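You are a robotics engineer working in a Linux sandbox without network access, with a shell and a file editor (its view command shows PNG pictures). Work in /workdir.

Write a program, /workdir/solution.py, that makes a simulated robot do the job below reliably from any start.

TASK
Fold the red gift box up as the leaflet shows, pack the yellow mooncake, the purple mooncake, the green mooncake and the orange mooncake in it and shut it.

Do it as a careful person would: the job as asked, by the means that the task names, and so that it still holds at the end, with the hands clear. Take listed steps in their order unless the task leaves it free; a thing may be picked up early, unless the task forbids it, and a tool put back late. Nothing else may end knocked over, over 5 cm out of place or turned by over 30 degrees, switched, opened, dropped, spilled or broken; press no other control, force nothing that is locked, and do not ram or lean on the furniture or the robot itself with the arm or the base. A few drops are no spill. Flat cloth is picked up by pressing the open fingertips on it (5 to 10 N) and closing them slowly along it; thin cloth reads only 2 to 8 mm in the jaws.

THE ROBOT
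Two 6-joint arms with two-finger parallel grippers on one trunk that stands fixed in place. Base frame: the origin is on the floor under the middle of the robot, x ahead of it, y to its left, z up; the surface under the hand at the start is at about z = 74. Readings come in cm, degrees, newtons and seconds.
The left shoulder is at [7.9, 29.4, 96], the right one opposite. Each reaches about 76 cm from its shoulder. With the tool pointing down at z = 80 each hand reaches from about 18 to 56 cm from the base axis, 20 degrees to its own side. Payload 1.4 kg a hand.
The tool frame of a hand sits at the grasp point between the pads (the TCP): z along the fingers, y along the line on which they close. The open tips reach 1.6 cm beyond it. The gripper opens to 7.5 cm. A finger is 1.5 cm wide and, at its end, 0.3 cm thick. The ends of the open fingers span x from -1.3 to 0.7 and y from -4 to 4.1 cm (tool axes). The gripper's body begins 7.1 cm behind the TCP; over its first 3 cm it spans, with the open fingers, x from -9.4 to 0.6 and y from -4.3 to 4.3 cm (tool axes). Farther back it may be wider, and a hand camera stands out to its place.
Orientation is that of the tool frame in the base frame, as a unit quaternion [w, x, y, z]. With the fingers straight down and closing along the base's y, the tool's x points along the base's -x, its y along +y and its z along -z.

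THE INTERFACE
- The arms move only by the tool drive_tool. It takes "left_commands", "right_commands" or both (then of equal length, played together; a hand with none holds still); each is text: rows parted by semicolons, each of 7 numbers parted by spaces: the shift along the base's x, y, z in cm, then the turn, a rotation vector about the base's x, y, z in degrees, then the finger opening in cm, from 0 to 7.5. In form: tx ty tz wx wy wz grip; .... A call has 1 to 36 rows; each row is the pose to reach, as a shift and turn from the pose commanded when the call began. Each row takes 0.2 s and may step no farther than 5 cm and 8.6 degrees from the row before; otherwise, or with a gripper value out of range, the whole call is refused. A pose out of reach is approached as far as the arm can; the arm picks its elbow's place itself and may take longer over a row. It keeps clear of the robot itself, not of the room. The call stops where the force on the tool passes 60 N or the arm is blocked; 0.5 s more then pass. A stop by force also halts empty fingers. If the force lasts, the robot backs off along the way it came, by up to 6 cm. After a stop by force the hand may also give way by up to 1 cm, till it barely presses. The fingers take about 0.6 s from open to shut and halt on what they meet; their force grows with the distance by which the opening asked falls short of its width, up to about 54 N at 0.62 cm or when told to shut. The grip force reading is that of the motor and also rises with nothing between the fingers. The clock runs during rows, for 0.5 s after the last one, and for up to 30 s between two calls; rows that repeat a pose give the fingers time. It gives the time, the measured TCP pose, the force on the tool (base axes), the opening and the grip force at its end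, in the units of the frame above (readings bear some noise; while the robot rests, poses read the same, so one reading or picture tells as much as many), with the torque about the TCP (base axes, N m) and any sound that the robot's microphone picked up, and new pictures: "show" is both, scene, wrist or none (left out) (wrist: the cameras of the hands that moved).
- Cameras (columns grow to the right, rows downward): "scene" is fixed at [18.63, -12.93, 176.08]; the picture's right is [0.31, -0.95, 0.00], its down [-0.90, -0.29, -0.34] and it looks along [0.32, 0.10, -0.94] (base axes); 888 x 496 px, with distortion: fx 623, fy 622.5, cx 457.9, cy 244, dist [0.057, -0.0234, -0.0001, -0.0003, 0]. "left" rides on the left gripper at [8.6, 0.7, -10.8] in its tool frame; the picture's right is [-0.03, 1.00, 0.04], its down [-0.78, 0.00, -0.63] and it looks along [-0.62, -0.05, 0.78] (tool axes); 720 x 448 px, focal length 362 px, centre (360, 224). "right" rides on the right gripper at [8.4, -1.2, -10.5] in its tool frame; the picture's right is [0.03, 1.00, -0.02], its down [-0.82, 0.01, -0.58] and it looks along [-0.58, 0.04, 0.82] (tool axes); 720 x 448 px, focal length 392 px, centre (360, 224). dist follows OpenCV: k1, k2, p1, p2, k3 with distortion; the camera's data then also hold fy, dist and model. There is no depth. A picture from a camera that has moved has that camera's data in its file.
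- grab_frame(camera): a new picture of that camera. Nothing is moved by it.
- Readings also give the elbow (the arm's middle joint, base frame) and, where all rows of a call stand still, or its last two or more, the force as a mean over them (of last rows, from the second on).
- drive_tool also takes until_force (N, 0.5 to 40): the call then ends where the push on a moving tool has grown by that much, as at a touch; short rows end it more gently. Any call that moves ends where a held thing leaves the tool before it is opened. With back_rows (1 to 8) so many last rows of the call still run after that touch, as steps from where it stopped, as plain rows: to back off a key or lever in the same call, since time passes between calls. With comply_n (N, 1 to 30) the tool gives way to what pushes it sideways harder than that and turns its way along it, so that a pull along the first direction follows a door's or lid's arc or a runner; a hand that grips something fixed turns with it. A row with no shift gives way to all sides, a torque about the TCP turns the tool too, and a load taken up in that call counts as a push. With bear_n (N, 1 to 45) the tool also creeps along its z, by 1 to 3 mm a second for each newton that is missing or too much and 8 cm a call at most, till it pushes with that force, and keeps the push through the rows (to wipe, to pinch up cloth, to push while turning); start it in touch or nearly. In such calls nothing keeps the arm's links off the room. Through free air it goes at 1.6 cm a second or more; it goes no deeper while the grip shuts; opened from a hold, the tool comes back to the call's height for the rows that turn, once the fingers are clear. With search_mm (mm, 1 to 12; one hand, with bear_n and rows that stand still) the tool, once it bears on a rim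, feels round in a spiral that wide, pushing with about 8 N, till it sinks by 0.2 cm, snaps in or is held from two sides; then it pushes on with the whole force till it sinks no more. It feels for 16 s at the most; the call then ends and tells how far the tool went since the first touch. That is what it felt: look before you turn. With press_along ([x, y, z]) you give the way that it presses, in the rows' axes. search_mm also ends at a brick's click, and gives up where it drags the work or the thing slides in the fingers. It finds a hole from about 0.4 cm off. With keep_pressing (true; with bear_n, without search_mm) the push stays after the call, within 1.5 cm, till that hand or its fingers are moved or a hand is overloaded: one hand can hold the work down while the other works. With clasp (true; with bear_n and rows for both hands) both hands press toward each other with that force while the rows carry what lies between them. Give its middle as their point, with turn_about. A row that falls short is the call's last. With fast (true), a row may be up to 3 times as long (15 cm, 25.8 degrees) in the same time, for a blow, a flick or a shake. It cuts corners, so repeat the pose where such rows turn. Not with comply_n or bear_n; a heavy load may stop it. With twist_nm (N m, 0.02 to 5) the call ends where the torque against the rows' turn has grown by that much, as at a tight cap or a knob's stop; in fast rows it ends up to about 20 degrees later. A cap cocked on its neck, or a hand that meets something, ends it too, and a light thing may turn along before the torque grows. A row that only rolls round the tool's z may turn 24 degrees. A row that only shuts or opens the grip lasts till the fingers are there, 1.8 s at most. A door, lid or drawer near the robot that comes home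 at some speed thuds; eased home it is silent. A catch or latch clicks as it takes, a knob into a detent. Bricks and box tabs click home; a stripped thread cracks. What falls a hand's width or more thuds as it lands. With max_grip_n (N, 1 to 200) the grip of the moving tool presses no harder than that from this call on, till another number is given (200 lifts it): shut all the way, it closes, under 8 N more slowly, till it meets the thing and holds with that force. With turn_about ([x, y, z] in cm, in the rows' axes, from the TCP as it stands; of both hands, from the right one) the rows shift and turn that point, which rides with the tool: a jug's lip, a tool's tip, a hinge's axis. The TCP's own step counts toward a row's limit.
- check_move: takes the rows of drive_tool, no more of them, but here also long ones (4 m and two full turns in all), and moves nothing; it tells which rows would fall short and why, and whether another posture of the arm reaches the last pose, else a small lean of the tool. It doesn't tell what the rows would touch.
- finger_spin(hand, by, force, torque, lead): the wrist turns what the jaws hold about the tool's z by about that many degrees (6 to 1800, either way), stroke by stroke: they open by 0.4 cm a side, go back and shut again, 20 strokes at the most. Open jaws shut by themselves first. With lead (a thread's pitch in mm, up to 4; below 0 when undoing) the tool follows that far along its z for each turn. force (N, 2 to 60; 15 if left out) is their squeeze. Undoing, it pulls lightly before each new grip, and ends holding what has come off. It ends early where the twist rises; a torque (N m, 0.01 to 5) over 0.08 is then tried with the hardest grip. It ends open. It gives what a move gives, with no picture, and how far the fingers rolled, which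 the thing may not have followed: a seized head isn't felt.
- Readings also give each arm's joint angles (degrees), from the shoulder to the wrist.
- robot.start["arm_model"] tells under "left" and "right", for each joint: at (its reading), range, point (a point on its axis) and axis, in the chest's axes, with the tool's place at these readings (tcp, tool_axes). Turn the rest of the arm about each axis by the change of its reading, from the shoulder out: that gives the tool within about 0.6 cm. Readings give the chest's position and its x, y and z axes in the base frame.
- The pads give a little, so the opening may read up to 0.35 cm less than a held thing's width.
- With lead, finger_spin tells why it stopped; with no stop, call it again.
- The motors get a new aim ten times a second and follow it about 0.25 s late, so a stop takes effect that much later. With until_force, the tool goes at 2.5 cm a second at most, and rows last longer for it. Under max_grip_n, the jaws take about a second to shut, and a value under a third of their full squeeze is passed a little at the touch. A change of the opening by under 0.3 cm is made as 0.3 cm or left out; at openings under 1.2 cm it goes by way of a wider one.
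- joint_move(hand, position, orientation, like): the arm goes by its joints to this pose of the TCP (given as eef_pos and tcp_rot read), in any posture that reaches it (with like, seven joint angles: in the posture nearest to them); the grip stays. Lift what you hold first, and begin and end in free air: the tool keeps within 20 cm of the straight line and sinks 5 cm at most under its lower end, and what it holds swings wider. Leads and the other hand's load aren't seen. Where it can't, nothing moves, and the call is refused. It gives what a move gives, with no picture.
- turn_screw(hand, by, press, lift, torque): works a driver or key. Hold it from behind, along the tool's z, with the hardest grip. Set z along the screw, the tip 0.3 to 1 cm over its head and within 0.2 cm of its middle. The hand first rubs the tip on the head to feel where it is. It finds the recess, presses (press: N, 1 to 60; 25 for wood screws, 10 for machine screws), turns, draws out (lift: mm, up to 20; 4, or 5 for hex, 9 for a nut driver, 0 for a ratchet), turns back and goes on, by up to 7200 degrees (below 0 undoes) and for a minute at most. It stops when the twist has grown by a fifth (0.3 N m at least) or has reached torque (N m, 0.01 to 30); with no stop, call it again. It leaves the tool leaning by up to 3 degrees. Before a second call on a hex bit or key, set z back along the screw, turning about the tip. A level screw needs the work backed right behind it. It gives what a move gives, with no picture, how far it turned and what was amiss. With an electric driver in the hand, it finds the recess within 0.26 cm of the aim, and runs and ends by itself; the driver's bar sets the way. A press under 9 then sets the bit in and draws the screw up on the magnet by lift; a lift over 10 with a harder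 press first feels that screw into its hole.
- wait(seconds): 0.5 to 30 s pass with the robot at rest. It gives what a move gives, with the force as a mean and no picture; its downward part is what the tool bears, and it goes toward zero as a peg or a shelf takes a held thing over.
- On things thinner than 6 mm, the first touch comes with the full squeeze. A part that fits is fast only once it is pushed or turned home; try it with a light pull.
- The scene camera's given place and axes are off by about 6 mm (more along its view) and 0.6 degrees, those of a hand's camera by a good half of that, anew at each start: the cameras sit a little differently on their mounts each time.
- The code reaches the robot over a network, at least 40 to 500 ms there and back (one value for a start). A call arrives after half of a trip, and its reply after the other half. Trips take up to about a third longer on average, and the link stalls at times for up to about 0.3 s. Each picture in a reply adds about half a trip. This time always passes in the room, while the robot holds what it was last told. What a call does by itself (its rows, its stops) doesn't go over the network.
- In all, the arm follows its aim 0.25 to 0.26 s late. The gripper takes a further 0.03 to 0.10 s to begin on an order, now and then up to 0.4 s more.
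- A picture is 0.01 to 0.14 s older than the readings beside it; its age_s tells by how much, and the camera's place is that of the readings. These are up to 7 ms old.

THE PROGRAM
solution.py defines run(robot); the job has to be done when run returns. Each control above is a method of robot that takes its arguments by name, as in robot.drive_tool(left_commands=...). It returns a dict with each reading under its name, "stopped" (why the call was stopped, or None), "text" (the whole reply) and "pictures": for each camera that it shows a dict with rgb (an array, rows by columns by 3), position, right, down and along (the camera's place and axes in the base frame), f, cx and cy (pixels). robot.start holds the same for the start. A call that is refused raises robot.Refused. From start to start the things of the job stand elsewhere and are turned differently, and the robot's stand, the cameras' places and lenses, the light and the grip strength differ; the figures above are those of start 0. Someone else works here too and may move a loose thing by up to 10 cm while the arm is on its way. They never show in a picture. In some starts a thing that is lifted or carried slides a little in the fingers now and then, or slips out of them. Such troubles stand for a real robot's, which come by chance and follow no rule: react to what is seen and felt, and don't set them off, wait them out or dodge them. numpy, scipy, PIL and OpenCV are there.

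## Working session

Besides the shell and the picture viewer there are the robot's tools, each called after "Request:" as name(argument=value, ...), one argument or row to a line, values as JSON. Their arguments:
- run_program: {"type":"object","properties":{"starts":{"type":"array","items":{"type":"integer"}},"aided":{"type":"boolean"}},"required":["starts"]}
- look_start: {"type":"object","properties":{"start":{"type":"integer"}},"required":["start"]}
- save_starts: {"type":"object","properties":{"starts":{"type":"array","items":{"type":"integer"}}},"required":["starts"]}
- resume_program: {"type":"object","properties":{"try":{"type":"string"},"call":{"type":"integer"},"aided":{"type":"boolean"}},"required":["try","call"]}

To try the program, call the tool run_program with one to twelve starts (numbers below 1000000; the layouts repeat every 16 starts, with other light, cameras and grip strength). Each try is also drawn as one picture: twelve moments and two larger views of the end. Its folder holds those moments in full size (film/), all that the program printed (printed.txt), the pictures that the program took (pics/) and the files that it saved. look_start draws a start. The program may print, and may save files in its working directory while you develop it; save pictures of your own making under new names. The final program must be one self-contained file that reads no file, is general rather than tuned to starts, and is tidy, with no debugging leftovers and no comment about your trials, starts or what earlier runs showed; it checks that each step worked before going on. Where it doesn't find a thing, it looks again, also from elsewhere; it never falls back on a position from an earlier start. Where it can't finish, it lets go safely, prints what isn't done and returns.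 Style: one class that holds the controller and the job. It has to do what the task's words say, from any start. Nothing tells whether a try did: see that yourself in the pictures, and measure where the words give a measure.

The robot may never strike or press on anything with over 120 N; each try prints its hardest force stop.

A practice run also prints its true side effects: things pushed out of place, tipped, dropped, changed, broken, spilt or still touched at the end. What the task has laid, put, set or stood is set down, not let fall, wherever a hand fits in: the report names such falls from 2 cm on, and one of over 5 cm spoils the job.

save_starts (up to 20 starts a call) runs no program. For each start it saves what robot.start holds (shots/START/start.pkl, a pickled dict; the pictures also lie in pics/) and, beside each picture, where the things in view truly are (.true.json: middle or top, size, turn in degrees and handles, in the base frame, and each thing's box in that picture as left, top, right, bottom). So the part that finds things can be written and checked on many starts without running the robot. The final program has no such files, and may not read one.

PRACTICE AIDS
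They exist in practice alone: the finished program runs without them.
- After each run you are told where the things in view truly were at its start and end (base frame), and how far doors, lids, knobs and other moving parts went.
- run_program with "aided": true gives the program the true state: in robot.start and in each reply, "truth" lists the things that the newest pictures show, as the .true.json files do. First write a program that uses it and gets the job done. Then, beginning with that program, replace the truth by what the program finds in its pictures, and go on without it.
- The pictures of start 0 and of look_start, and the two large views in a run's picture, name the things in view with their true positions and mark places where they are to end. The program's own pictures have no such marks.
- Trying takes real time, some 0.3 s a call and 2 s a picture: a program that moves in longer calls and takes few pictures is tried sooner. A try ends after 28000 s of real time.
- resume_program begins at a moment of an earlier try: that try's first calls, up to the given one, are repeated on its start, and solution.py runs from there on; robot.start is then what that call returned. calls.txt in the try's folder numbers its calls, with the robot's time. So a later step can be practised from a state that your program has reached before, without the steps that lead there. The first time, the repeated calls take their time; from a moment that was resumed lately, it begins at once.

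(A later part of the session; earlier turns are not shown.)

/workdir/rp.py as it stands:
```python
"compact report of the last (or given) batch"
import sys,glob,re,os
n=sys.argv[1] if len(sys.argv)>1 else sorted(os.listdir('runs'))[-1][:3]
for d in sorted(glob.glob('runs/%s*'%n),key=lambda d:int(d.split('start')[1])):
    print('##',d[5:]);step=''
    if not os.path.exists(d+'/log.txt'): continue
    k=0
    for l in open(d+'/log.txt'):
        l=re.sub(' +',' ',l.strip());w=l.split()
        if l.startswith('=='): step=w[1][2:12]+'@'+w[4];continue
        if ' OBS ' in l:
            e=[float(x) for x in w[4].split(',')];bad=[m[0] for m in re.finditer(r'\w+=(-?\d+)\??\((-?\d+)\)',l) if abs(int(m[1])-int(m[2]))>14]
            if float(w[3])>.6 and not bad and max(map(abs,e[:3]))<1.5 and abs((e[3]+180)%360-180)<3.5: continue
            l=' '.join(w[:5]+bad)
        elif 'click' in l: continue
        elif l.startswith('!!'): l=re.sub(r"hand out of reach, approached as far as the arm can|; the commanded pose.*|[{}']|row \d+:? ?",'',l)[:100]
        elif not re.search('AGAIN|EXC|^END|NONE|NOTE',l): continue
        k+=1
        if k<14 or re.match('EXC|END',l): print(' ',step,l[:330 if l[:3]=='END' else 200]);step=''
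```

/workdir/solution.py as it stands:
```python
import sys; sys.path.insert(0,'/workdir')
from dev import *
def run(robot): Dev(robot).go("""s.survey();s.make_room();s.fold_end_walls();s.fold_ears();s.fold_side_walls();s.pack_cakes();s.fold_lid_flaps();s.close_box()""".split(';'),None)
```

```bash
cd /workdir; ls runs | tail -4; python3 rp.py
```

```text
096_start10
096_start14
096_start3
096_start4
## 096_start3
  fold_ears(@260 280 OBS ls 0.29 -0.1,-0.5,-4.6,-2.1
   283 OBS ls 0.20 -0.1,-0.5,-4.6,-2.1
   286 OBS ls 0.26 -0.1,-0.5,-4.6,-2.1
   -- fold the right inner wall 303 AGAIN1
   323 OBS rs 0.26 -0.7,-0.7,-4.5,0.4
   326 OBS rs 0.18 -0.7,-0.7,-4.5,0.4
   329 OBS rs 0.25 -0.7,-0.7,-4.5,0.4
   353 OBS ls 0.90 0.9,-0.3,-0.1,0.4 lfe=86?(5)
   356 OBS ls 0.90 0.9,-0.2,-0.1,0.5 lfe=86?(5)
   359 OBS ls 0.90 0.9,-0.3,-0.1,0.4 lfe=98?(5)
   403 OBS rs 0.86 1.0,-0.2,-0.1,-0.0 lfe=97?(3) rfe=90?(5)
   406 OBS rs 0.86 0.9,-0.3,-0.1,-0.1 lfe=97?(3) rfe=90?(5)
   409 OBS rs 0.82 0.9,-0.2,-0.1,-0.1 lfe=97?(3) rfe=98?(5)
  fold_side_@427 EXC Unfinished('could not fold the right outer wall') [('fold_side_walls', 1614), ('bend', 1565), ('until', 82), ('until', 1562)]
   END 465 t909 box(44.8 -1.2 75.0 3 t0) yel(45.9 35.4 76.2 -82 t0) pur(43.3 -44.9 76.2 69 t0) gre(35.6 38.4 76.2 167 t0) ora(37.0 -56.6 76.2 -41 t0) rfe=5 riw=23 fw=87 lfe=3 rbe=93 bw=48 liw=26 lbe=85 rlw=27
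## 096_start4
  fold_end_w@174 !! right : "(the arm would meet the robots body; short by 0.6 cm and 1.0 degrees)"
   !! stopped: stopped in (right hand): the force on the tool passed its limit at 62 N (the readings ar
   EXC Unfinished('the right hand was stopped: stopped in row 5 (right hand): the force on the tool passed its limit at 62 N (the readings are from after the stop); the commanded pose is now the measured
   END 212 t314 box(37.6 2.4 73.3 4 t0) yel(39.7 47.4 74.3 -153 t0) pur(44.3 -45.0 74.3 -23 t0) gre(34.2 -48.5 74.3 55 t0) ora(47.7 40.0 74.3 -166 t0) bw=38 llw=27
## 096_start10
  make_room(@24 41 MEAS gre d9.3 NONE
   47 MEAS gre d5.3 NONE
   52 MEAS yel d13.6 NONE
   67 MEAS gre d7.4 NONE
   73 MEAS ora d14.9 NONE
   76 MEAS gre d10.0 NONE
   81 MEAS yel d25.6 NONE
   83 MEAS yel d16.1 NONE
   89 MEAS gre d8.4 NONE
   EXC Unfinished('the orange mooncake is not to be found') [('make_room', 1580), ('locate', 1448)]
   END 93 t123 box(39.6 -2.0 74.6 25 t0) yel(38.3 -30.8 75.6 -17 t0) pur(59.1 -28.3 75.6 -82 t0) gre(42.0 27.1 75.6 94 t0) ora(51.6 26.7 75.6 -147 t0)
## 096_start14
  fold_end_w@162 198 OBS lrs 0.80 0.4,0.2,-0.3,-0.1 lid=15(0)
   -- fold the back wall 199 AGAIN1
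   218 OBS ls 0.33 -0.8,-0.4,-4.2,-0.1 lid=15?(0) llw=18?(42)
   221 OBS ls 0.36 -0.8,-0.4,-4.2,-0.1 lid=15?(0) llw=18?(42)
   224 OBS ls 0.35 -0.8,-0.4,-4.2,-0.1 lid=15?(0) llw=18?(42)
   -- slide the box into reach 258 AGAIN1
   -- slide the box into reach 264 AGAIN2
   -- slide the box into reach 270 AGAIN3
   -- slide the box into reach 276 AGAIN4
   EXC Unfinished('could not slide the box into reach') [('fold_end_walls', 1592), ('until', 82), ('until', 1562)]
   END 282 t476 box(44.5 0.3 73.6 17 t0) yel(40.9 51.6 74.8 121 t0) pur(28.8 51.1 74.8 -136 t0) gre(46.0 -40.3 74.8 164 t0) ora(36.7 -34.5 74.8 82 t0) bw=57 llw=44
```

```bash
cd /workdir && for s in 3 4 10 14; do ls -l --time-style=+%T runs/096_start$s/at*.pkl | awk '{print $6,$7}' | sed 's/runs.*\///' | awk 'NR==1||NR%12==0{printf "%s ",$0} END{print $0}'; done; nproc; ls runs/096_start3/pics/*.png | wc -l; sed -n '/fold_ears/,/ 290 /p' runs/096_start3/log.txt | grep -v settle | cut -c1-160; grep OBS runs/096_start3/log.txt | sed -n '8,22p' | cut -c1-120
```

```text
17:26:52 at000.pkl 17:31:22 at166.pkl 17:38:22 at286.pkl 17:45:03 at406.pkl 17:48:22 at465.pkl
17:26:53 at000.pkl 17:31:31 at177.pkl 17:33:24 at209.pkl
17:26:53 at000.pkl 17:27:33 at024.pkl
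17:26:54 at000.pkl 17:30:52 at165.pkl 17:36:50 at264.pkl 17:37:25 at282.pkl
2
105
== s.fold_ears() from call 260 t 459.2
-- fold the left inner wall 260 
.261 travel r -11.0,31.1,22.6 e 0.1,0.1,0.3 w7.5   
.262 travel l -1.3,20.4,3.9 e -0.3,0.3,-0.4 w7.5   
 263 lever l -1.1,20.3,1.0 e -0.1,0.2,-0.3 w7.5   
 268 lever l -0.9,19.7,0.3 e 0.1,0.8,0.1 w7.5   
 269 lever l -1.6,20.2,-0.1 e -0.6,0.5,-0.3 w7.4   
 270 lever l -1.7,20.2,-0.1 e -0.7,0.4,-0.4 w7.4   
 271 lever l -1.7,20.3,-0.2 e -0.7,0.3,-0.3 w7.3   
 272 lever l -1.8,20.2,-0.4 e -0.8,0.1,-0.5 w7.3   
 273 lever l -1.8,20.1,-0.4 e -0.8,-0.2,-0.4 w7.0   
 274 lever l -1.4,18.1,2.4 e -0.4,-0.6,-0.6 w6.5   lwt=2 liw=53
 276 lever l -1.2,18.5,3.1 e -0.2,-0.3,0.2 w7.0   liw=27
 277 lever l -1.2,18.6,8.7 e 0.1,0.1,0.5 w7.5   box(44.2 -2.9 77.5 0 t23)
 278 travel l -4.7,26.9,15.0 e 0.2,0.2,0.2 w7.5   box(45.3 -2.9 79.5 0 t44) lwt=-0
 280 OBS ls 0.29 -0.1,-0.5,-4.6,-2.1 fw=82? bw=41? lfe=-41?(-45) liw=18?(26) rfe=-44? rlw=31? 1.8s
.281 travel l -6.4,26.4,14.1 e 0.2,-0.0,-0.1 w7.5   
 283 OBS ls 0.20 -0.1,-0.5,-4.6,-2.1 fw=82? bw=41? lfe=-41?(-45) liw=18?(26) rfe=-44? rlw=31? 1.9s
.284 travel l -0.2,28.4,14.9 e -0.2,0.2,0.0 w7.5   
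 286 OBS ls 0.26 -0.1,-0.5,-4.6,-2.1 fw=82? bw=41? lfe=-41?(-45) liw=18?(26) rfe=-44? rlw=31? 1.7s
-- fold the right inner wall 286 
.287 travel l -13.1,37.1,22.4 e 0.4,0.1,0.1 w7.5   
 288 travel r -1.8,20.3,3.8 e -0.8,0.2,-0.5 w7.5   box(45.0 -1.5 75.8 5 t7) bw=46
 289 lever r -1.3,20.2,1.2 e -0.3,0.1,-0.1 w7.5   box(44.9 -1.5 75.0 5 t0) bw=48
  18 OBS r 0.80 0.9,-0.5,0.1,0.3 0.0s
  20 OBS r 0.84 0.9,-0.4,0.0,0.3 0.0s
  24 OBS s 0.98 0.9,-0.4,-0.1,0.2 0.0s
 166 OBS ls 0.97 1.0,-0.5,-0.0,0.1 0.0s
 186 OBS rs 0.96 1.1,-0.5,-0.1,-0.2 rlw=29 0.1s
 199 OBS rls 0.77 0.8,-0.6,-0.1,-0.5 bw=31(36) lid=5(0) rlw=29 0.5s
 211 OBS rs 0.93 1.2,-0.3,-0.0,-0.3 bw=58 rlw=28 0.2s
 219 OBS rs 0.92 1.1,-0.4,-0.1,0.1 bw=43 rlw=26 0.0s
 235 OBS lrs 0.82 1.3,-0.5,-0.1,0.4 fw=13(16) bw=40(44) rlw=28 0.0s
 259 OBS lrs 0.85 1.3,-0.6,-0.1,-0.1 fw=82 bw=41(44) lfe=-41(-45) rfe=-44 rlw=31(28) 0.4s
 280 OBS ls 0.29 -0.1,-0.5,-4.6,-2.1 fw=82? bw=41? lfe=-41?(-45) liw=18?(26) rfe=-44? rlw=31? 1.8s
 283 OBS ls 0.20 -0.1,-0.5,-4.6,-2.1 fw=82? bw=41? lfe=-41?(-45) liw=18?(26) rfe=-44? rlw=31? 1.9s
 286 OBS ls 0.26 -0.1,-0.5,-4.6,-2.1 fw=82? bw=41? lfe=-41?(-45) liw=18?(26) rfe=-44? rlw=31? 1.7s
 303 OBS rs 0.90 0.9,-0.5,-0.1,0.4 fw=85 bw=48 lfe=-41?(-45) liw=23? rfe=-45 rlw=28 0.4s
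 323 OBS rs 0.26 -0.7,-0.7,-4.5,0.4 fw=85? bw=48? lfe=-41?(-45) liw=23? rfe=-45? rlw=28? riw=18?(22) 4.7s
```

```bash
cd /workdir && wc -l src/*.py && cat st.sh go.sh build.sh && cat src/a_head.py
```

```text
  303 src/a_head.py
  365 src/b_see.py
  216 src/c_move.py
  471 src/d_job.py
  196 src/e_cake.py
  142 src/f_main.py
 1693 total
S1="s.survey();s.make_room()";S2="s.fold_end_walls()";S3="s.fold_ears()";S4="s.fold_side_walls()";S5="s.pack_cakes()";S6="s.fold_lid_flaps()";S7="s.close_box()"
# usage: go.sh "step;step" [try call]
cd /workdir; sh build.sh; python3 -c "import job" || exit 1
R=None; [ -n "$2" ] && R="('$2',$3)"
cat > solution.py <<EOT
import sys; sys.path.insert(0,'/workdir')
from dev import *
def run(robot): Dev(robot).go("""$1""".split(';'),$R)
EOT
cd /workdir; cat src/*.py > job.py
"""Folds a roll-end gift box from its flat blank, packs four mooncakes and shuts the lid.

Lengths are in cm and angles in degrees.  The box frame has its origin on the table under the
middle of the box floor, X toward the lid and Y to the left.  Hand poses are those of the point
between the fingertips.  They are written for the left hand and mirrored for the right one.
"""
import re
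from collections import namedtuple

import cv2
import numpy as np
from scipy.spatial import cKDTree
from scipy.spatial.distance import cdist
from scipy.spatial.transform import Rotation

X, Y, Z = np.eye(3)
SIDE = {'left': 1, 'right': -1}
OTHER = {'left': 'right', 'right': 'left'}
CAKE_HUES = {'yellow': 47, 'purple': 280, 'green': 135, 'orange': 26}
CAKE_HEIGHT = 2.4
CAKE_GRIP = 4       # N; well under what dents a cake
SLOPES = (22, 42)   # of the fingers, to pass the front wall and the open lid with a cake
LEAFLET_HALF, LEAFLET_LENGTH, LEAFLET_LEAN = 21, 29.7, 27

# A waypoint; what is left out stays as it was.  `push` is the force that the fingertips exert.
Way = namedtuple('Way', 'at axes grip push', defaults=(None,) * 4)


def turn(vector):
    """Rotation matrix of a rotation vector."""
    return cv2.Rodrigues(np.radians(np.asarray(vector, float)))[0]


def turn_of(matrix):
    """Rotation vector of a rotation matrix."""
    return Rotation.from_matrix(matrix).as_rotvec(degrees=True)


def sin(angle):
    return np.sin(np.radians(angle))


def cos(angle):
    return np.cos(np.radians(angle))


def bearing(x, y):
    return np.degrees(np.arctan2(y, x))


def wrap(angle, period=360):
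    return (angle + period / 2) % period - period / 2


def tool(yaw=0, ahead=0, inward=0):
    """Tool axes: fingers down, tipped away from the camera, tipped to the right, then yawed."""
    return turn(Z * yaw) @ turn(-X * inward) @ turn(-Y * ahead) @ DOWN


def beads(start, end, radii, count):
    """A row of spheres, each as x, y, z, radius."""
    return np.c_[np.linspace(start, end, count), np.linspace(*radii, count)]


# ---------------------------------------------------------------------------- the arm

DOWN = np.diag([-1., 1, -1])
UPPER_ARM, FOREARM, WRIST_LINK = 26.4, np.array([24.5, 0, 6]), 7.4
WRIST_TO_TIP, TCP_TO_TIP = np.array([4.4, 0, 18.23]), 1.6
LOWEST = np.array([-146, -86, -72, -176, -86, -115.])
HIGHEST = np.array([146, 116, 83, -3, 86, 115.])
STIFFNESS = np.array([80, 80, 80, 10, 10, 10.])        # N m per radian

FINGER = np.vstack([beads([.3, .2, -.25], [-.6, 1.2, -6.6], (.25, 1.2), 8),
                    beads([-.4, .2, -.25], [-5, 1, -5.4], (.25, 1), 8),
                    beads([-1.2, .5, -2.6], [-2.8, 1.2, -6.6], (.5, 1.2), 3),
                    beads([-4.6, 1.1, -6.9], [-8.3, 1.1, -6.9], (1.1, 1.1), 3)])
FINGER_EDGES = np.array([[x, k * (.35 + .28 * up), -up] for up in np.arange(0, 6.1, .25)
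                         for x in (.55, -.65 - up) for k in (1, -1)])
PALM = np.vstack([beads([x, -3.2, -9], [x, 3.2, -9], (1.2, 1.2), 4) for x in (-.6, -3.1, -5.7, -8.2)]
                 + [beads([-4.4, 0, -12.1], [-4.4, 0, -19.6], (3, 3), 4),
                    beads([0, .3, -13.3], [7, .9, -13.3], (.8, .8), 5), [[9, 1, -13.3, 2]]])
HEEL = np.array([.6, 0, -8.7])                         # the palm's edge on the camera's side
WRIST = np.array([[8, 0, -7.4, 3.4], [6, 0, -7.4, 3.4], [3, 0, -3, 3], [0, -1, 0, 3.6], [0, 1, 0, 3.6]])
LOWER_LINK = beads([3, 0, 6], [22, 0, 6], (3.3, 3), 7)
UPPER_LINK = beads([0, 0, 10], [0, 0, UPPER_ARM], (4.2, 4.5), 5)
TRUNK = np.array([[-9, -42.7, 77.5], [16.6, 42.7, 85.8]])


def shoulder(hand):
    return np.array([6, 30 * SIDE[hand], 96.])


def links(hand, joints):
    """Origin and axes of the upper arm, the forearm, the wrist and the fingertips."""
    swing = turn(Z * joints[0])
    upper, fore, wrist = (swing @ turn(Y * pitch) for pitch in np.cumsum(joints[1:4]))
    axes = wrist @ turn(X * joints[4]) @ turn(Z * joints[5]) @ DOWN
    root = shoulder(hand) + 2 * swing[:, 0]
    elbow = root + UPPER_ARM * upper[:, 2]
    knuckle = elbow + fore @ FOREARM
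    tip = knuckle - WRIST_LINK * wrist[:, 2] + axes @ WRIST_TO_TIP
    return (root, upper), (elbow, fore), (knuckle, wrist), (tip, axes)


def jacobian(hand, joints):
    """Motion of the fingertips (shift, then turn) per radian of each joint."""
    (root, upper), (elbow, _), (knuckle, wrist), (tip, axes) = links(hand, joints)
    centre = tip - axes @ WRIST_TO_TIP
    about = np.array([Z, upper[:, 1], upper[:, 1], upper[:, 1], wrist[:, 0], -axes[:, 2]])
    arms = tip - np.array([shoulder(hand), root, elbow, knuckle, centre, centre])
    return np.c_[np.cross(about, arms), about].T


def solve_arm(hand, tip, axes, offsets=0):
    """Motor angles for a fingertip pose; at the joints' limits the place counts more than the axes."""
    centre = tip - axes @ WRIST_TO_TIP - shoulder(hand)
    swing = bearing(*centre[:2])
    m = turn(-Z * swing) @ axes @ DOWN
    pitch = bearing(m[2, 2], m[0, 2])
    out = np.hypot(*centre[:2]) - 2 + WRIST_LINK * sin(pitch)
    up = centre[2] + WRIST_LINK * cos(pitch)
    fore = np.linalg.norm(FOREARM)
    bend = (out ** 2 + up ** 2 - UPPER_ARM ** 2 - fore ** 2) / (2 * UPPER_ARM * fore)
    bend = np.degrees(np.arccos(np.clip(bend, -1, 1)))
    lift = bearing(up, out) - bearing(UPPER_ARM + fore * cos(bend), fore * sin(bend))
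    elbow = bend - 90 + bearing(FOREARM[0], FOREARM[2])
    exact = np.array([swing, lift, elbow, pitch - lift - elbow,
                      -bearing(np.hypot(*m[1, :2]), m[1, 2]), bearing(m[1, 1], m[1, 0])]) - offsets
    joints = np.clip(exact, LOWEST, HIGHEST)
    if (joints == exact).all():
        return joints
    weight = np.array([1, 1, 1, 3, 3, 3.])
    for _ in range(15):
        at, has = links(hand, joints + offsets)[3]
        miss = np.r_[tip - at, cv2.Rodrigues(axes @ has.T)[0][:, 0]] * weight
        slope = jacobian(hand, joints + offsets) * weight[:, None]
        for _ in range(3):
            step = np.degrees(np.linalg.solve(slope.T @ slope + .3 * np.eye(6), slope.T @ miss))
            slope[:, ((joints <= LOWEST) & (step < 0)) | ((joints >= HIGHEST) & (step > 0))] = 0
        joints = np.clip(joints + step / max(1, np.abs(step).max() / 15), LOWEST, HIGHEST)
        if np.abs(step).max() < .05:
            break
    return joints


# ---------------------------------------------------------------------------- the blank

CARD = .3
FLOOR_X, FLOOR_Y, WALL = 6.4, 9.8, 6.3
EAR_Y, EAR, WALL_TOP, FLAP = 9.5, 6., .7, 13.1
LID_Y, LID, WING, TUCK = 8.76, 12.5, 5.35, 5.8
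RIDGE = FLOOR_X + WALL + LID
SPRING = .022       # N cm for each cm of a crease and each degree beyond its angle of rest
Panel = namedtuple('Panel', 'parent pivot axis outline')


def set_after(angle):
    """The angle to which a crease springs back after it has been held at this one."""
    return .62 * (angle - 10)


def cut_blank():
    """The panels as they lie flat, each hinged to its parent."""
    panels = {}

    def add(name, parent, pivot, away, outline):
        panels[name] = Panel(parent, np.array([*pivot, CARD / 2]), np.cross(away, Z), np.array(outline))

    def both(half):
        return half + [(x, -y) for x, y in reversed(half)]

    top, end = FLOOR_X + WALL, FLOOR_X + WALL + LID
    add('floor', None, (0, 0), X, both([(-FLOOR_X, FLOOR_Y), (FLOOR_X, FLOOR_Y)]))
    for wall, e in (('front', -1), ('back', 1)):
        add(wall + ' wall', 'floor', (e * FLOOR_X, 0), e * X, both([(e * FLOOR_X, EAR_Y), (e * top, EAR_Y)]))
    add('lid', 'back wall', (top, 0), X, both([(top, LID_Y), (end, LID_Y)]))
    corner = [(end + TUCK - 2.8 + 2.8 * sin(a), 5.45 + 2.8 * cos(a)) for a in (0, 30, 60, 90)]
    add('tuck flap', 'lid', (end, 0), X, both([(end, 8.25)] + corner))
    ear = np.array([(6.7, EAR_Y), (6.7, EAR_Y + EAR), (10.8, EAR_Y + EAR), (12.2, 13.2), (12.4, EAR_Y)])
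    wing = np.array([(13, LID_Y), (13.2, 9.7), (13.9, 10.9), (15.2, 12.3),
                     (18.1, LID_Y + WING), (22.6, LID_Y + WING), (24.6, LID_Y)])
    creases = FLOOR_Y + np.array([0, WALL, WALL + WALL_TOP, FLAP])
    strips = (('outer wall', FLOOR_X, FLOOR_X), ('wall top', 6.05, 6.05), ('inner wall', 6.05, 5.8))
    for side, k in SIDE.items():
        for wall, e in (('front', -1), ('back', 1)):
            add(f'{side} {wall} ear', wall + ' wall', (0, k * EAR_Y), k * Y, ear * (e, k))
        add(side + ' lid wing', 'lid', (0, k * LID_Y), k * Y, wing * (1, k))
        parent = 'floor'
        for (name, a, b), near, far in zip(strips, k * creases, k * creases[1:]):
            add(f'{side} {name}', parent, (0, near), k * Y, [(-a, near), (-b, far), (b, far), (a, near)])
            parent = f'{side} {name}'
    return panels


def trace_rims(panels):
    """Each panel's bounding lines, and points on its rim: panel, x, y, outward normal, is it a cut."""
    bounds = np.tile([0, 0, 1.], (len(panels), 10, 1))
    points = []
    for i, panel in enumerate(panels.values()):
        for j, (a, b) in enumerate(zip(panel.outline, np.roll(panel.outline, -1, 0))):
            length = np.linalg.norm(b - a)
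            normal = (b - a)[::-1] * (1, -1) / length
            normal *= np.sign(normal @ (a - panel.outline.mean(0)))
            bounds[i, j] = *normal, normal @ a
            count = max(1, int(length / .7))
            points += [(i, *(a + (b - a) * (n + .5) / count), *normal) for n in range(count)]
    points = np.array(points)
    points = points[(points[:, 1] > -12) | (np.abs(points[:, 2]) > 1.3)]       # not at the thumb notch
    beyond = points[:, 1:3] + .1 * points[:, 3:]
    joined = (bounds[..., :2] @ beyond.T < bounds[..., 2:]).all(1).any(0)
    return bounds, np.c_[points, ~joined]


def dot_faces(bounds, rim):
    """Points all over the panels: the panel of each, and its place on the flat blank."""
    grid = np.mgrid[-13:32:1.2, -24:24:1.2].reshape(2, -1)
    panel, spot = np.nonzero((bounds[..., :2] @ grid < bounds[..., 2:]).all(1))
    return np.r_[panel, rim[:, 0].astype(int)], np.r_[grid.T[spot], rim[:, 1:3]]


PANELS = cut_blank()
NAMES = list(PANELS)
BOUNDS, RIM = trace_rims(PANELS)
FACES = dot_faces(BOUNDS, RIM)


def carried_by(name):
    """The panel and those on which it hangs."""
    return [name] + carried_by(PANELS[name].parent) if name else []


HANGS_ON = np.array([[other in carried_by(name) for other in NAMES[1:]] for name in NAMES])

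# ---------------------------------------------------------------------------- what is estimated
# One vector holds the box (x, y, z, heading), its crease angles, and the errors of the arms
# (base shift and turn, joint offsets, tool turn), of the cameras' mounts and of the newest pictures.

CREASE = {name: 3 + i for i, name in enumerate(NAMES) if i}
ARM = {'left': slice(20, 35), 'right': slice(35, 50)}
MOUNT = {'left': slice(50, 56), 'right': slice(56, 62), 'scene': slice(62, 68)}
JITTER = {'left': slice(68, 74), 'right': slice(74, 80), 'scene': slice(80, 86)}
ARM_SPREAD = [.55] * 3 + [.6] * 3 + [.3, .4, .4, 2, 2, 2] + [.2] * 3
MOUNT_SPREAD = [.35] * 3 + [.3] * 3
JITTER_SPREAD = [.08] * 3 + [.15] * 3
FIRST_SPREAD = np.array([3, 3, 1.5, 5] + [.1] * 16 + ARM_SPREAD * 2 + MOUNT_SPREAD * 2
                        + [.7, .7, 1.2, .7, .7, .7] + JITTER_SPREAD * 3)


def panel_frames(state):
    """For each panel, the turn and the shift that take it from the flat blank to its place."""
    turns, shifts = [turn(Z * state[3])], [state[:3]]
    for name in NAMES[1:]:
        panel = PANELS[name]
        parent = NAMES.index(panel.parent)
        fold = turn(panel.axis * state[CREASE[name]])
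        turns.append(turns[parent] @ fold)
        shifts.append(shifts[parent] + turns[parent] @ (panel.pivot - fold @ panel.pivot))
    return np.array(turns), np.array(shifts)


def true_links(state, hand, motors):
    """The arm's links where they truly are at these motor angles."""
    error = state[ARM[hand]]
    base, foot = turn(error[3:6]), shoulder(hand)
    frames = [(foot + error[:3] + base @ (at - foot), base @ axes)
              for at, axes in links(hand, motors + error[6:12])]
    return frames[:3] + [(frames[3][0], frames[3][1] @ turn(error[12:]))]


def on_leaflet(pose, spots):
    """Points of the leaflet, given across (-1 to 1) and up its face (0 to 1)."""
    x, y, z, heading = pose
    side, up = (spots * np.array([LEAFLET_HALF, LEAFLET_LENGTH])).T
    back = up * sin(LEAFLET_LEAN)
    return np.stack([x + back * cos(heading) - side * sin(heading), y + back * sin(heading) + side * cos(heading),
                     z + up * cos(LEAFLET_LEAN)], -1)


def project(picture, pose, points):
    """Pixels at which a camera with this pose sees the points."""
    seen = (points - pose[0]) @ pose[1]
    flat = seen[..., :2] / np.maximum(seen[..., 2:], .5)
    if 'dist' in picture:
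        r = np.minimum((flat ** 2).sum(-1, keepdims=True), 2.5)
        k1, k2, _, _, k3 = picture['dist']
        flat = flat * (1 + r * (k1 + r * (k2 + r * k3)))
    return flat * (picture['f'], picture.get('fy', picture['f'])) + (picture['cx'], picture['cy'])


def sample(image, pixels):
    return cv2.remap(image, pixels.astype(np.float32), None, cv2.INTER_LINEAR)


def redness(rgb):
    smooth = cv2.GaussianBlur(rgb.astype(np.float32), (0, 0), .6)
    return (smooth[..., 0] - smooth[..., 1]) / (smooth[..., 0] + smooth[..., 1] + 12)


WORLD = np.zeros(4)
SIDE_WALL = ('outer wall', 'wall top', 'inner wall')
END = {'front': -1, 'back': 1}
LOOSE = 6       # a crease angle in more doubt than this is searched for over its whole range
```

```bash
cd /workdir && cat src/b_see.py
```

```text
View = namedtuple('View', 'camera picture motors red free')
Square = namedtuple('Square', 'score place size hue')


class Unfinished(Exception):
    """A step that could not be done."""


class GiftBoxJob:
    """The controller of both arms and the job that they do."""

    def __init__(self, robot):
        self.robot = robot
        self.reading = robot.start
        self.state = np.zeros(len(FIRST_SPREAD))
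        self.doubt = np.diag(FIRST_SPREAD ** 2)
        self.commanded = {hand: self.read_tcp(hand) for hand in SIDE}
        self.aim = {hand: self.motors(hand) for hand in SIDE}
        self.grip = dict.fromkeys(SIDE, 7.5)
        self.push = {hand: np.zeros(3) for hand in SIDE}
        self.contact = {hand: np.zeros(3) for hand in SIDE}     # where the hand bears its downward push
        self.drag = {hand: np.zeros(6) for hand in SIDE}
        self.trim = {hand: np.zeros(6) for hand in SIDE}
        self.adrift = set()
        self.idle = set(SIDE)
        self.red_level = {}
        self.leaflet = None
        self.table_front = None
        self.cake_size = 5.5
        self.cakes = {}
        self.carried = {}
        self.first = 'left'
        self.clicks = 0
        self.locked = set()

    # ------------------------------------------------------------------------ readings

    def take(self, reading):
        self.reading = reading
        self.clicks += (reading.get('heard') or '').count('click')

    def read_tcp(self, hand):
        w, x, y, z = self.reading[hand + '_tcp_rot']
        return np.array(self.reading[hand + '_eef_pos']), Rotation.from_quat([x, y, z, w]).as_matrix()

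    def motors(self, hand):
        q, k = self.reading[hand + '_joint angles'], SIDE[hand]
        return np.array([-k * q[0], q[1], q[3] - 90, q[4] - 90, k * (q[5] - 90), k * q[6]])

    def width(self, hand):
        return self.reading[hand + '_width']

    def angle(self, panel):
        return self.state[CREASE[panel]]

    def body(self, hand, motors=None, grip=None):
        """The arm as spheres, the fingers first."""
        motors = self.motors(hand) if motors is None else motors
        finger = FINGER + (0, (self.width(hand) if grip is None or hand in self.carried else grip) / 2, 0, 0)
        load = [(x, y, -.6 * x - .5, 1.3) for x in (-1.8, 1.8) for y in (-1.9, 1.9) if hand in self.carried]
        gripper = np.vstack([finger, finger * (1, -1, 1, 1), PALM * (1, SIDE[hand], 1, 1), *load])
        parts = zip((gripper, WRIST, LOWER_LINK, UPPER_LINK), true_links(self.state, hand, motors)[::-1])
        return np.vstack([np.c_[part[:, :3] @ axes.T + at, part[:, 3]] for part, (at, axes) in parts])

    # ------------------------------------------------------------------------ seeing

    def camera_pose(self, state, view):
        picture = view.picture
        at = np.array(picture['position'], float)
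        axes = np.array([picture['right'], picture['down'], picture['along']], float).T
        if view.camera in SIDE:
            read, read_axes = links(view.camera, view.motors)[3]
            tip, tip_axes = true_links(state, view.camera, view.motors)[3]
            fix = tip_axes @ read_axes.T
            at, axes = tip + fix @ (at - read), fix @ axes
        error = state[MOUNT[view.camera]] + state[JITTER[view.camera]]
        return at + axes @ error[:3], axes @ turn(error[3:])

    def view(self, camera, picture=None):
        """A picture with its map of red card (+1, else -1) and of where no arm is in the way."""
        picture = picture or self.robot.grab_frame(camera=camera)['pictures'][camera]
        red = redness(picture['rgb'])
        if camera not in self.red_level and (red > .33).mean() > (.005 if camera == 'scene' else .04):
            self.red_level[camera] = np.median(red[red > .33])
        red = np.clip((red - self.red_level.get(camera, .43) + .1) / .06, -1, 1).astype(np.float32)
        view = View(camera, picture, self.motors(camera) if camera in SIDE else None, red, np.ones_like(red))
        pose = self.camera_pose(self.state, view)
        arms = np.vstack([self.body(hand) for hand in SIDE if hand != camera])
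        for spheres, share in ((self.cake_spheres(), .01), (arms, 0)):
            depths = (spheres[:, :3] - pose[0]) @ pose[1][:, 2]
            for pixel, depth, radius in zip(project(picture, pose, spheres[:, :3]), depths, spheres[:, 3]):
                if depth > radius + 1:
                    cv2.circle(view.free, pixel.astype(int).tolist(), int(picture['f'] * (radius + .8) / depth), share, -1)
        if camera in SIDE:
            tip, axes = true_links(self.state, camera, view.motors)[3]
            finger = np.array([[.8, -.2, .3], [.8, .6, .3], [-1, -.2, .3], [-9, -.2, -5.6], [.8, -.2, -9],
                               [.8, 2.9, -6], [.8, 2.9, -9], [-9, 2.9, -6]]) + Y * self.width(camera) / 2
            palm = np.array([[x, y, z] for x in (-9, .8) for y in (-4.8, 4.8) for z in (-6.7, -14)])
            for part in (finger, finger * (1, -1, 1), palm):
                hull = cv2.convexHull(project(picture, pose, part @ axes.T + tip).astype(np.int32))
                cv2.fillConvexPoly(view.free, hull, 0)
        return view

    def cake_spheres(self):
        spots = [(*(cake[:3] + turn(Z * cake[3]) @ (x, y, 1.2)), 1.3) for cake in self.cakes.values()
                 for x in (-1.9, 0, 1.9) for y in (-1.9, 0, 1.9)]
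        return np.array(spots).reshape(-1, 4)

    def outline(self, view, pose, frames):
        """Rim points at which the camera should see red card end: panel, place, pixel, outward normal."""
        turns, shifts = frames
        eye = np.einsum('pji,pj->pi', turns, pose[0] - shifts)
        panel = RIM[:, 0].astype(int)
        facing = np.sign(eye[panel, 2:] - CARD / 2)
        points = np.einsum('pij,pj->pi', turns[panel], np.c_[RIM[:, 1:3], (1 + facing) * CARD / 2]) + shifts[panel]
        outward = np.einsum('pij,pj->pi', turns[panel, :, :2], RIM[:, 3:5])
        through = -facing * turns[panel, :, 2]
        pixel, along, within, behind = project(view.picture, pose, np.array(
            [points, points + .1 * np.cross(outward, through), points - outward, points + CARD * through]))
        normal = (along - pixel)[:, ::-1] * (1, -1)
        normal /= np.linalg.norm(normal, axis=1, keepdims=True) + 1e-9
        face = ((pixel - within) * normal).sum(1)
        normal *= np.sign(face)[:, None]
        cut_shows = (RIM[:, 5] > 0) & (((behind - pixel) * normal).sum(1) > 2.2)
        depth = (points - pose[0]) @ pose[1][:, 2]
        keep = np.flatnonzero((np.abs(face) > 2) & (depth > 3) & (sample(view.free, pixel[None])[0] > .99))
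        rays = points[keep] - pose[0]
        beside = rays + (normal[keep] @ pose[1][:, :2].T) * (.25 + depth[keep, None] * 2 / view.picture['f'])

        def first_hit(rays):
            local = rays @ turns
            reach = (CARD / 2 - eye[:, 2:]) / (local[..., 2] + 1e-9)
            spots = eye[:, None, :2] + local[..., :2] * reach[..., None]
            hit = (BOUNDS[..., :2] @ spots.transpose(0, 2, 1) < BOUNDS[..., 2:] + .05).all(1) & (reach > 0)
            hit &= np.arange(len(NAMES))[:, None] != panel[keep]
            return np.where(hit, reach, np.inf).min(0)

        keep = keep[(first_hit(rays) > 1) & (cut_shows[keep] | np.isinf(first_hit(beside)))]
        return panel[keep], points[keep], pixel[keep], normal[keep]

    @staticmethod
    def find_edges(view, pixel, normal, reach):
        """How far along each normal the nearest end of red card lies, and whether there is one."""
        steps = np.arange(-reach - 3, reach + 4)
        lines = pixel[:, None] + normal[:, None] * steps[:, None]
        red = sample(view.red, lines)
        ends = ((red[:, 3:-3] > 0) & (red[:, 4:-2] <= 0) & (red[:, 1:-5] + red[:, 2:-4] > 1)
                & (sample(view.free, lines)[:, 5:-1] > .99))
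        best = np.where(ends, np.abs(steps[3:-3]), 999).argmin(1)
        rows = np.arange(len(best))
        inner, outer = red[rows, best + 3], red[rows, best + 4]
        return steps[best + 3] + inner / np.maximum(inner - outer, 1e-3), ends[rows, best]

    def camera_slopes(self, view):
        """Shift and turn of the camera per unit of each estimated quantity."""
        at, axes = self.camera_pose(self.state, view)
        slopes = np.zeros((6, len(self.state)))
        for i in np.r_[MOUNT[view.camera], JITTER[view.camera], ARM.get(view.camera, slice(0))]:
            moved = self.state.copy()
            moved[i] += .1
            new_at, new_axes = self.camera_pose(moved, view)
            spin = np.linalg.solve(axes.T, new_axes.T).T
            slopes[:, i] = np.r_[new_at - at, (spin - spin.T)[[2, 0, 1], [1, 2, 0]] / 2] * 10
        return slopes

    def fit(self, views, slopes, state, reaches):
        """Moves the estimate until the box's outline lies on the edges in the views."""
        prior = np.linalg.inv(self.doubt)
        before = np.where(np.diag(self.doubt) > LOOSE ** 2, state, self.state)
        state, known = state.copy(), prior
        for reach in reaches:
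            turns, shifts = frames = panel_frames(state)
            hinges = np.array([turns[i] @ PANELS[name].axis for i, name in enumerate(NAMES)])[1:]
            pivots = np.array([turns[i] @ PANELS[name].pivot + shifts[i] for i, name in enumerate(NAMES)])[1:]
            rows, misses = [np.zeros((0, len(state)))], [np.zeros(0)]
            for view, slope in zip(views, slopes):
                at, axes = pose = self.camera_pose(state, view)
                panel, points, pixel, normal = self.outline(view, pose, frames)
                if not len(panel):
                    continue
                miss, found = self.find_edges(view, pixel, normal, reach)
                seen = (points - at) @ axes
                pull = (np.c_[normal, -(normal * seen[:, :2]).sum(1) / seen[:, 2]] @ axes.T
                        * view.picture['f'] / seen[:, 2:])
                row = -np.c_[pull, np.cross(points - at, pull)] @ slope
                row[:, :3] = pull
                row[:, 3] = np.radians(np.cross(points - state[:3], pull)[:, 2])
                row[:, 4:20] = HANGS_ON[panel] * np.radians(np.cross(points, pull) @ hinges.T
                                                           + pull @ np.cross(pivots, hinges).T)
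                rows.append(row[found])
                misses.append(miss[found])
            rows, misses, step = np.vstack(rows), np.concatenate(misses), np.zeros(len(state))
            for scale in (reach, reach / 2, reach / 3, reach / 3):
                weighted = rows.T / (1 + ((misses - rows @ step) / scale) ** 2) ** 2 / (reach / 2.5) ** 2
                known = prior + weighted @ rows
                step = np.linalg.solve(known, weighted @ misses + prior @ (before - state))
            state += step
        return state, known

    def agreement(self, views, state):
        """How well the views bear the estimate out: a score, and the share of the outline that is found."""
        turns, shifts = frames = panel_frames(state)
        score = found = expected = 0
        for view in views:
            pose = self.camera_pose(state, view)
            _, _, pixel, normal = self.outline(view, pose, frames)
            if len(pixel):
                miss, there = self.find_edges(view, pixel, normal, 6)
                found += (there * np.exp(-(miss / 3) ** 2)).sum()
                expected += len(pixel)
            drawn = np.zeros(view.red[::4, ::4].shape, np.uint8)
            for panel, spin, shift in zip(PANELS.values(), turns, shifts):
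                corners = project(view.picture, pose, panel.outline @ spin[:, :2].T + spin[:, 2] * CARD / 2 + shift)
                cv2.fillConvexPoly(drawn, (corners * 4).astype(np.int32), 1, shift=4)
            wrong = (drawn > 0) != (view.red[::4, ::4] > 0)
            cell = 4 * np.linalg.norm(pose[0] - state[:3]) / view.picture['f']
            score -= (wrong * view.free[::4, ::4]).sum() * cell ** 2
        return score + 1.5 * found - .5 * expected, found / max(expected, 30)

    def observe(self, *cameras, views=()):
        """Looks through the cameras and updates the estimate; tells the share of the outline that fits."""
        views = list(views) + [self.view(camera) for camera in cameras]
        for view in views:
            self.forget(JITTER[view.camera], 0, JITTER_SPREAD)
            if view.camera in SIDE:
                self.doubt[ARM[view.camera], ARM[view.camera]] += np.eye(15) * .03 ** 2
        slopes = [self.camera_slopes(view) for view in views]
        spread = np.sqrt(np.diag(self.doubt))

        def rate(state):
            score, share = self.agreement(views, state)
            return score - np.minimum(((state - self.state)[:20] / spread[:20]) ** 2 * 3, 25).sum(), share

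        def settle(state):
            state = self.fit(views, slopes, state, (40, 28, 18, 12, 8))[0]
            for i in 4 + np.flatnonzero(spread[4:20] > LOOSE):
                trials = np.tile(state, (40, 1))
                trials[1:, i] = np.linspace(-60 * ('ear' in NAMES[i - 3]), 130, 39)
                state = max(trials, key=rate)
            state, known = self.fit(views, slopes, state, (12, 8, 5, 4, 4))
            return (*rate(state), state, known)

        best = settle(self.state)
        for stray in np.vstack([np.eye(4)[[0, 1, 3]] * size for size in (1.5, -1.5, 3.5, -3.5)]):
            if best[1] > .72:
                break
            guess = self.state.copy()
            guess[:4] += stray * np.maximum(spread[:4], (1, 1, 0, 4))
            best = max(best, settle(guess), key=lambda result: result[0])
        if best[1] > .4:
            self.state, self.doubt = best[2], np.linalg.inv(best[3])
        return best[1]

    def forget(self, part, value, spread):
        part = np.r_[part]
        self.state[part] = value
        self.doubt[part, :] = self.doubt[:, part] = 0
        self.doubt[part, part] = np.square(spread)

    def expect(self, angles=None, slide=.5, spread=12):
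        """After a touch the box may have slid, and these creases should stand near these angles."""
        stirred = [4 * (abs(self.angle(name)) > 8 and name not in self.locked) for name in CREASE]
        self.doubt[:20, :20] += np.diag([slide, slide, 0, 4 * slide, *stirred]) ** 2
        for name, angle in (angles or {}).items():
            self.forget(CREASE[name], angle, spread)

    def find_blank(self, views):
        """A first guess of where the flat blank lies, from the views laid out on the table top."""
        ground = np.stack(np.meshgrid(np.arange(-30., 120), np.arange(-90., 90), 74.3, indexing='ij'), -1)[:, :, 0]
        plan = 0
        for view in views:
            pose = self.camera_pose(self.state, view)
            ahead = (ground - pose[0]) @ pose[1][:, 2] > 3
            plan = plan + sample((view.red + .4) * view.free, project(view.picture, pose, ground)) * ahead
        matches = []
        for heading in range(-180, 180, 3):
            shape = np.zeros((75, 75), np.float32)
            for panel in PANELS.values():
                corners = panel.outline @ turn(Z * heading)[:2, :2].T + 37
                cv2.fillConvexPoly(shape, (corners[:, ::-1] * 16).astype(np.int32), 1, shift=4)
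            shape = 1.5 * shape - .5 * cv2.dilate(shape, np.ones((7, 7)))
            _, score, _, (column, row) = cv2.minMaxLoc(cv2.matchTemplate(plan, shape, cv2.TM_CCORR))
            matches.append((score, *ground[row + 37, column + 37] - CARD * Z, heading))
        self.forget(slice(4), max(matches)[1:], FIRST_SPREAD[:4])

    def find_fingertips(self, views):
        """Corrects the mount of a hand's camera by where it sees the open fingertips."""
        hand, picture = views[-1].camera, views[-1].picture
        bright = cv2.GaussianBlur(np.max([v.picture['rgb'][..., 0] for v in views], 0).astype(np.float32), (0, 0), .8)
        corners = np.array([[.45, k * (self.width(hand) / 2 + .19), -.05] for k in (1, -1)])

        def expected(state):
            tip, axes = true_links(state, hand, views[-1].motors)[3]
            return project(picture, self.camera_pose(state, views[-1]), corners @ axes.T + tip).ravel()

        self.forget(JITTER[hand], 0, JITTER_SPREAD)
        seen = []
        for left, top in expected(self.state).reshape(2, 2).astype(int) - 50:
            window = bright[top:top + 115, left:left + 100]
            dark, ground = np.percentile(window[-15:], 12), np.percentile(window[:25], 30)
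            _, labels = cv2.connectedComponents((window < (dark + ground) / 2).astype(np.uint8))
            rows, columns = np.nonzero(labels == 1 + np.bincount(labels[-1], minlength=2)[1:].argmax())
            if ground < 1.6 * dark or not len(rows) or rows[0] == 0 or (rows < rows[0] + 3).sum() > 30:
                return False
            seen += [left + columns[rows < rows[0] + 3].mean(), top + rows[0] - .5]
        slope = np.zeros((4, len(self.state)))
        for i in np.r_[MOUNT[hand]]:
            slope[:, i] = (expected(self.state + .1 * np.eye(len(self.state))[i]) - expected(self.state)) * 10
        miss = seen - expected(self.state)
        weight = np.linalg.inv(slope @ self.doubt @ slope.T + np.eye(4) * 1.5)
        if miss @ weight @ miss > 25:
            return False
        gain = self.doubt @ slope.T @ weight
        self.state = self.state + gain @ miss
        self.doubt = self.doubt - gain @ slope @ self.doubt
        return True

    def find_leaflet(self, views):
        """Finds the pale printed sheet that leans on its stand: the middle of its lower edge, and its heading."""
        x, y, off = np.mgrid[10:110:2., -80:81:2., -35:36:3.5].reshape(3, -1, 21, 1)
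        poses = np.array([x, y, 0 * x + self.state[2], bearing(x, y) + off])
        rim = np.array([(side, up, 0, out) for side in np.linspace(-.9, .9, 8) for up, out in ((0, -1), (1, 1))]
                       + [(side, up, side, 0) for up in np.linspace(.08, .9, 7) for side in (-1, 1)])
        spots = rim[:, :2] - .05 * rim[:, 2:], rim[:, :2] + .05 * rim[:, 2:], np.mgrid[-.75:1:.5, .15:1:.25].reshape(2, -1).T
        score = 0
        for view in views:
            pose = self.camera_pose(self.state, view)
            inner, outer, face = (project(view.picture, pose, on_leaflet(poses, part)).reshape(len(x), -1, 2) for part in spots)
            pale = np.log(cv2.medianBlur(view.picture['rgb'], 5).min(2).astype(np.float32) + 10)
            ink = np.minimum(cv2.morphologyEx(pale, cv2.MORPH_GRADIENT, np.ones((21, 21))), .7)
            step = np.clip(sample(pale, inner) - sample(pale, outer), -.1, .3)
            for gain in ((step - .1) * sample(view.free, inner) * sample(view.free, outer),
                         .3 * (sample(ink, face) - .5) * sample(view.free, face)):
                score = score + gain.reshape(len(x), 21, -1).sum(2)
        self.leaflet = poses.reshape(4, -1)[:, score.argmax()]

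    def squares(self, view, middle, span, step, sizes, headings):
        """Square tops in the colour of a cake around a point, the clearest first."""
        pose, found = self.camera_pose(self.state, view), []
        image = np.log(view.picture['rgb'].astype(np.float32) + 15)
        grid = np.moveaxis(np.mgrid[-span:span:step, -span:span:step], 0, -1)
        length, margin = 2 * int(2.2 / step) + 1, max(1.5, .17 / step)
        for heading in headings:
            points = middle + grid @ turn(Z * heading)[:, :2].T
            pixels = project(view.picture, pose, points + CAKE_HEIGHT * Z)
            top = sample(image, pixels)
            shown = (sample(view.free, pixels) > 0) & ((points - pose[0]) @ pose[1][:, 2] > 5)
            shown = cv2.blur(shown.astype(np.float32), (int(6 / step),) * 2) > .85
            bands = cv2.blur(top, (length, 1)), cv2.blur(top, (1, length))
            for size in sizes:
                inner, outer = (np.array([np.roll(band, k * round(size / 2 / step + out), axis)
                                          for axis, band in enumerate(bands) for k in (1, -1)]) for out in (-margin, margin))
                edges = np.minimum(np.linalg.norm(inner - outer, axis=-1), 1)
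                blotches = np.linalg.norm(inner - inner.mean(0), axis=-1).mean(0)
                score = (1.6 * edges.min(0) + .4 * edges.mean(0) - 2 * blotches) * shown
                for i, j in np.argwhere((score > .28) & (score == cv2.dilate(score, np.ones((length, length))))):
                    colour = np.exp(np.median(inner[:, i, j], 0)) - 15
                    hue, saturation, _ = cv2.cvtColor(colour[None, None], cv2.COLOR_RGB2HSV)[0, 0]
                    stands_out = (inner - outer)[:, i, j, 0].min() > .03
                    if (70 < hue < 340 and saturation > .2) or (14 < hue <= 70 and saturation > .45 and stands_out):
                        found.append(Square(score[i, j], np.r_[points[i, j], heading], size, hue))
        found.sort(key=lambda square: -square.score)
        return [square for i, square in enumerate(found)
                if all(np.linalg.norm(square.place[:2] - other.place[:2]) > 4 for other in found[:i])]
```

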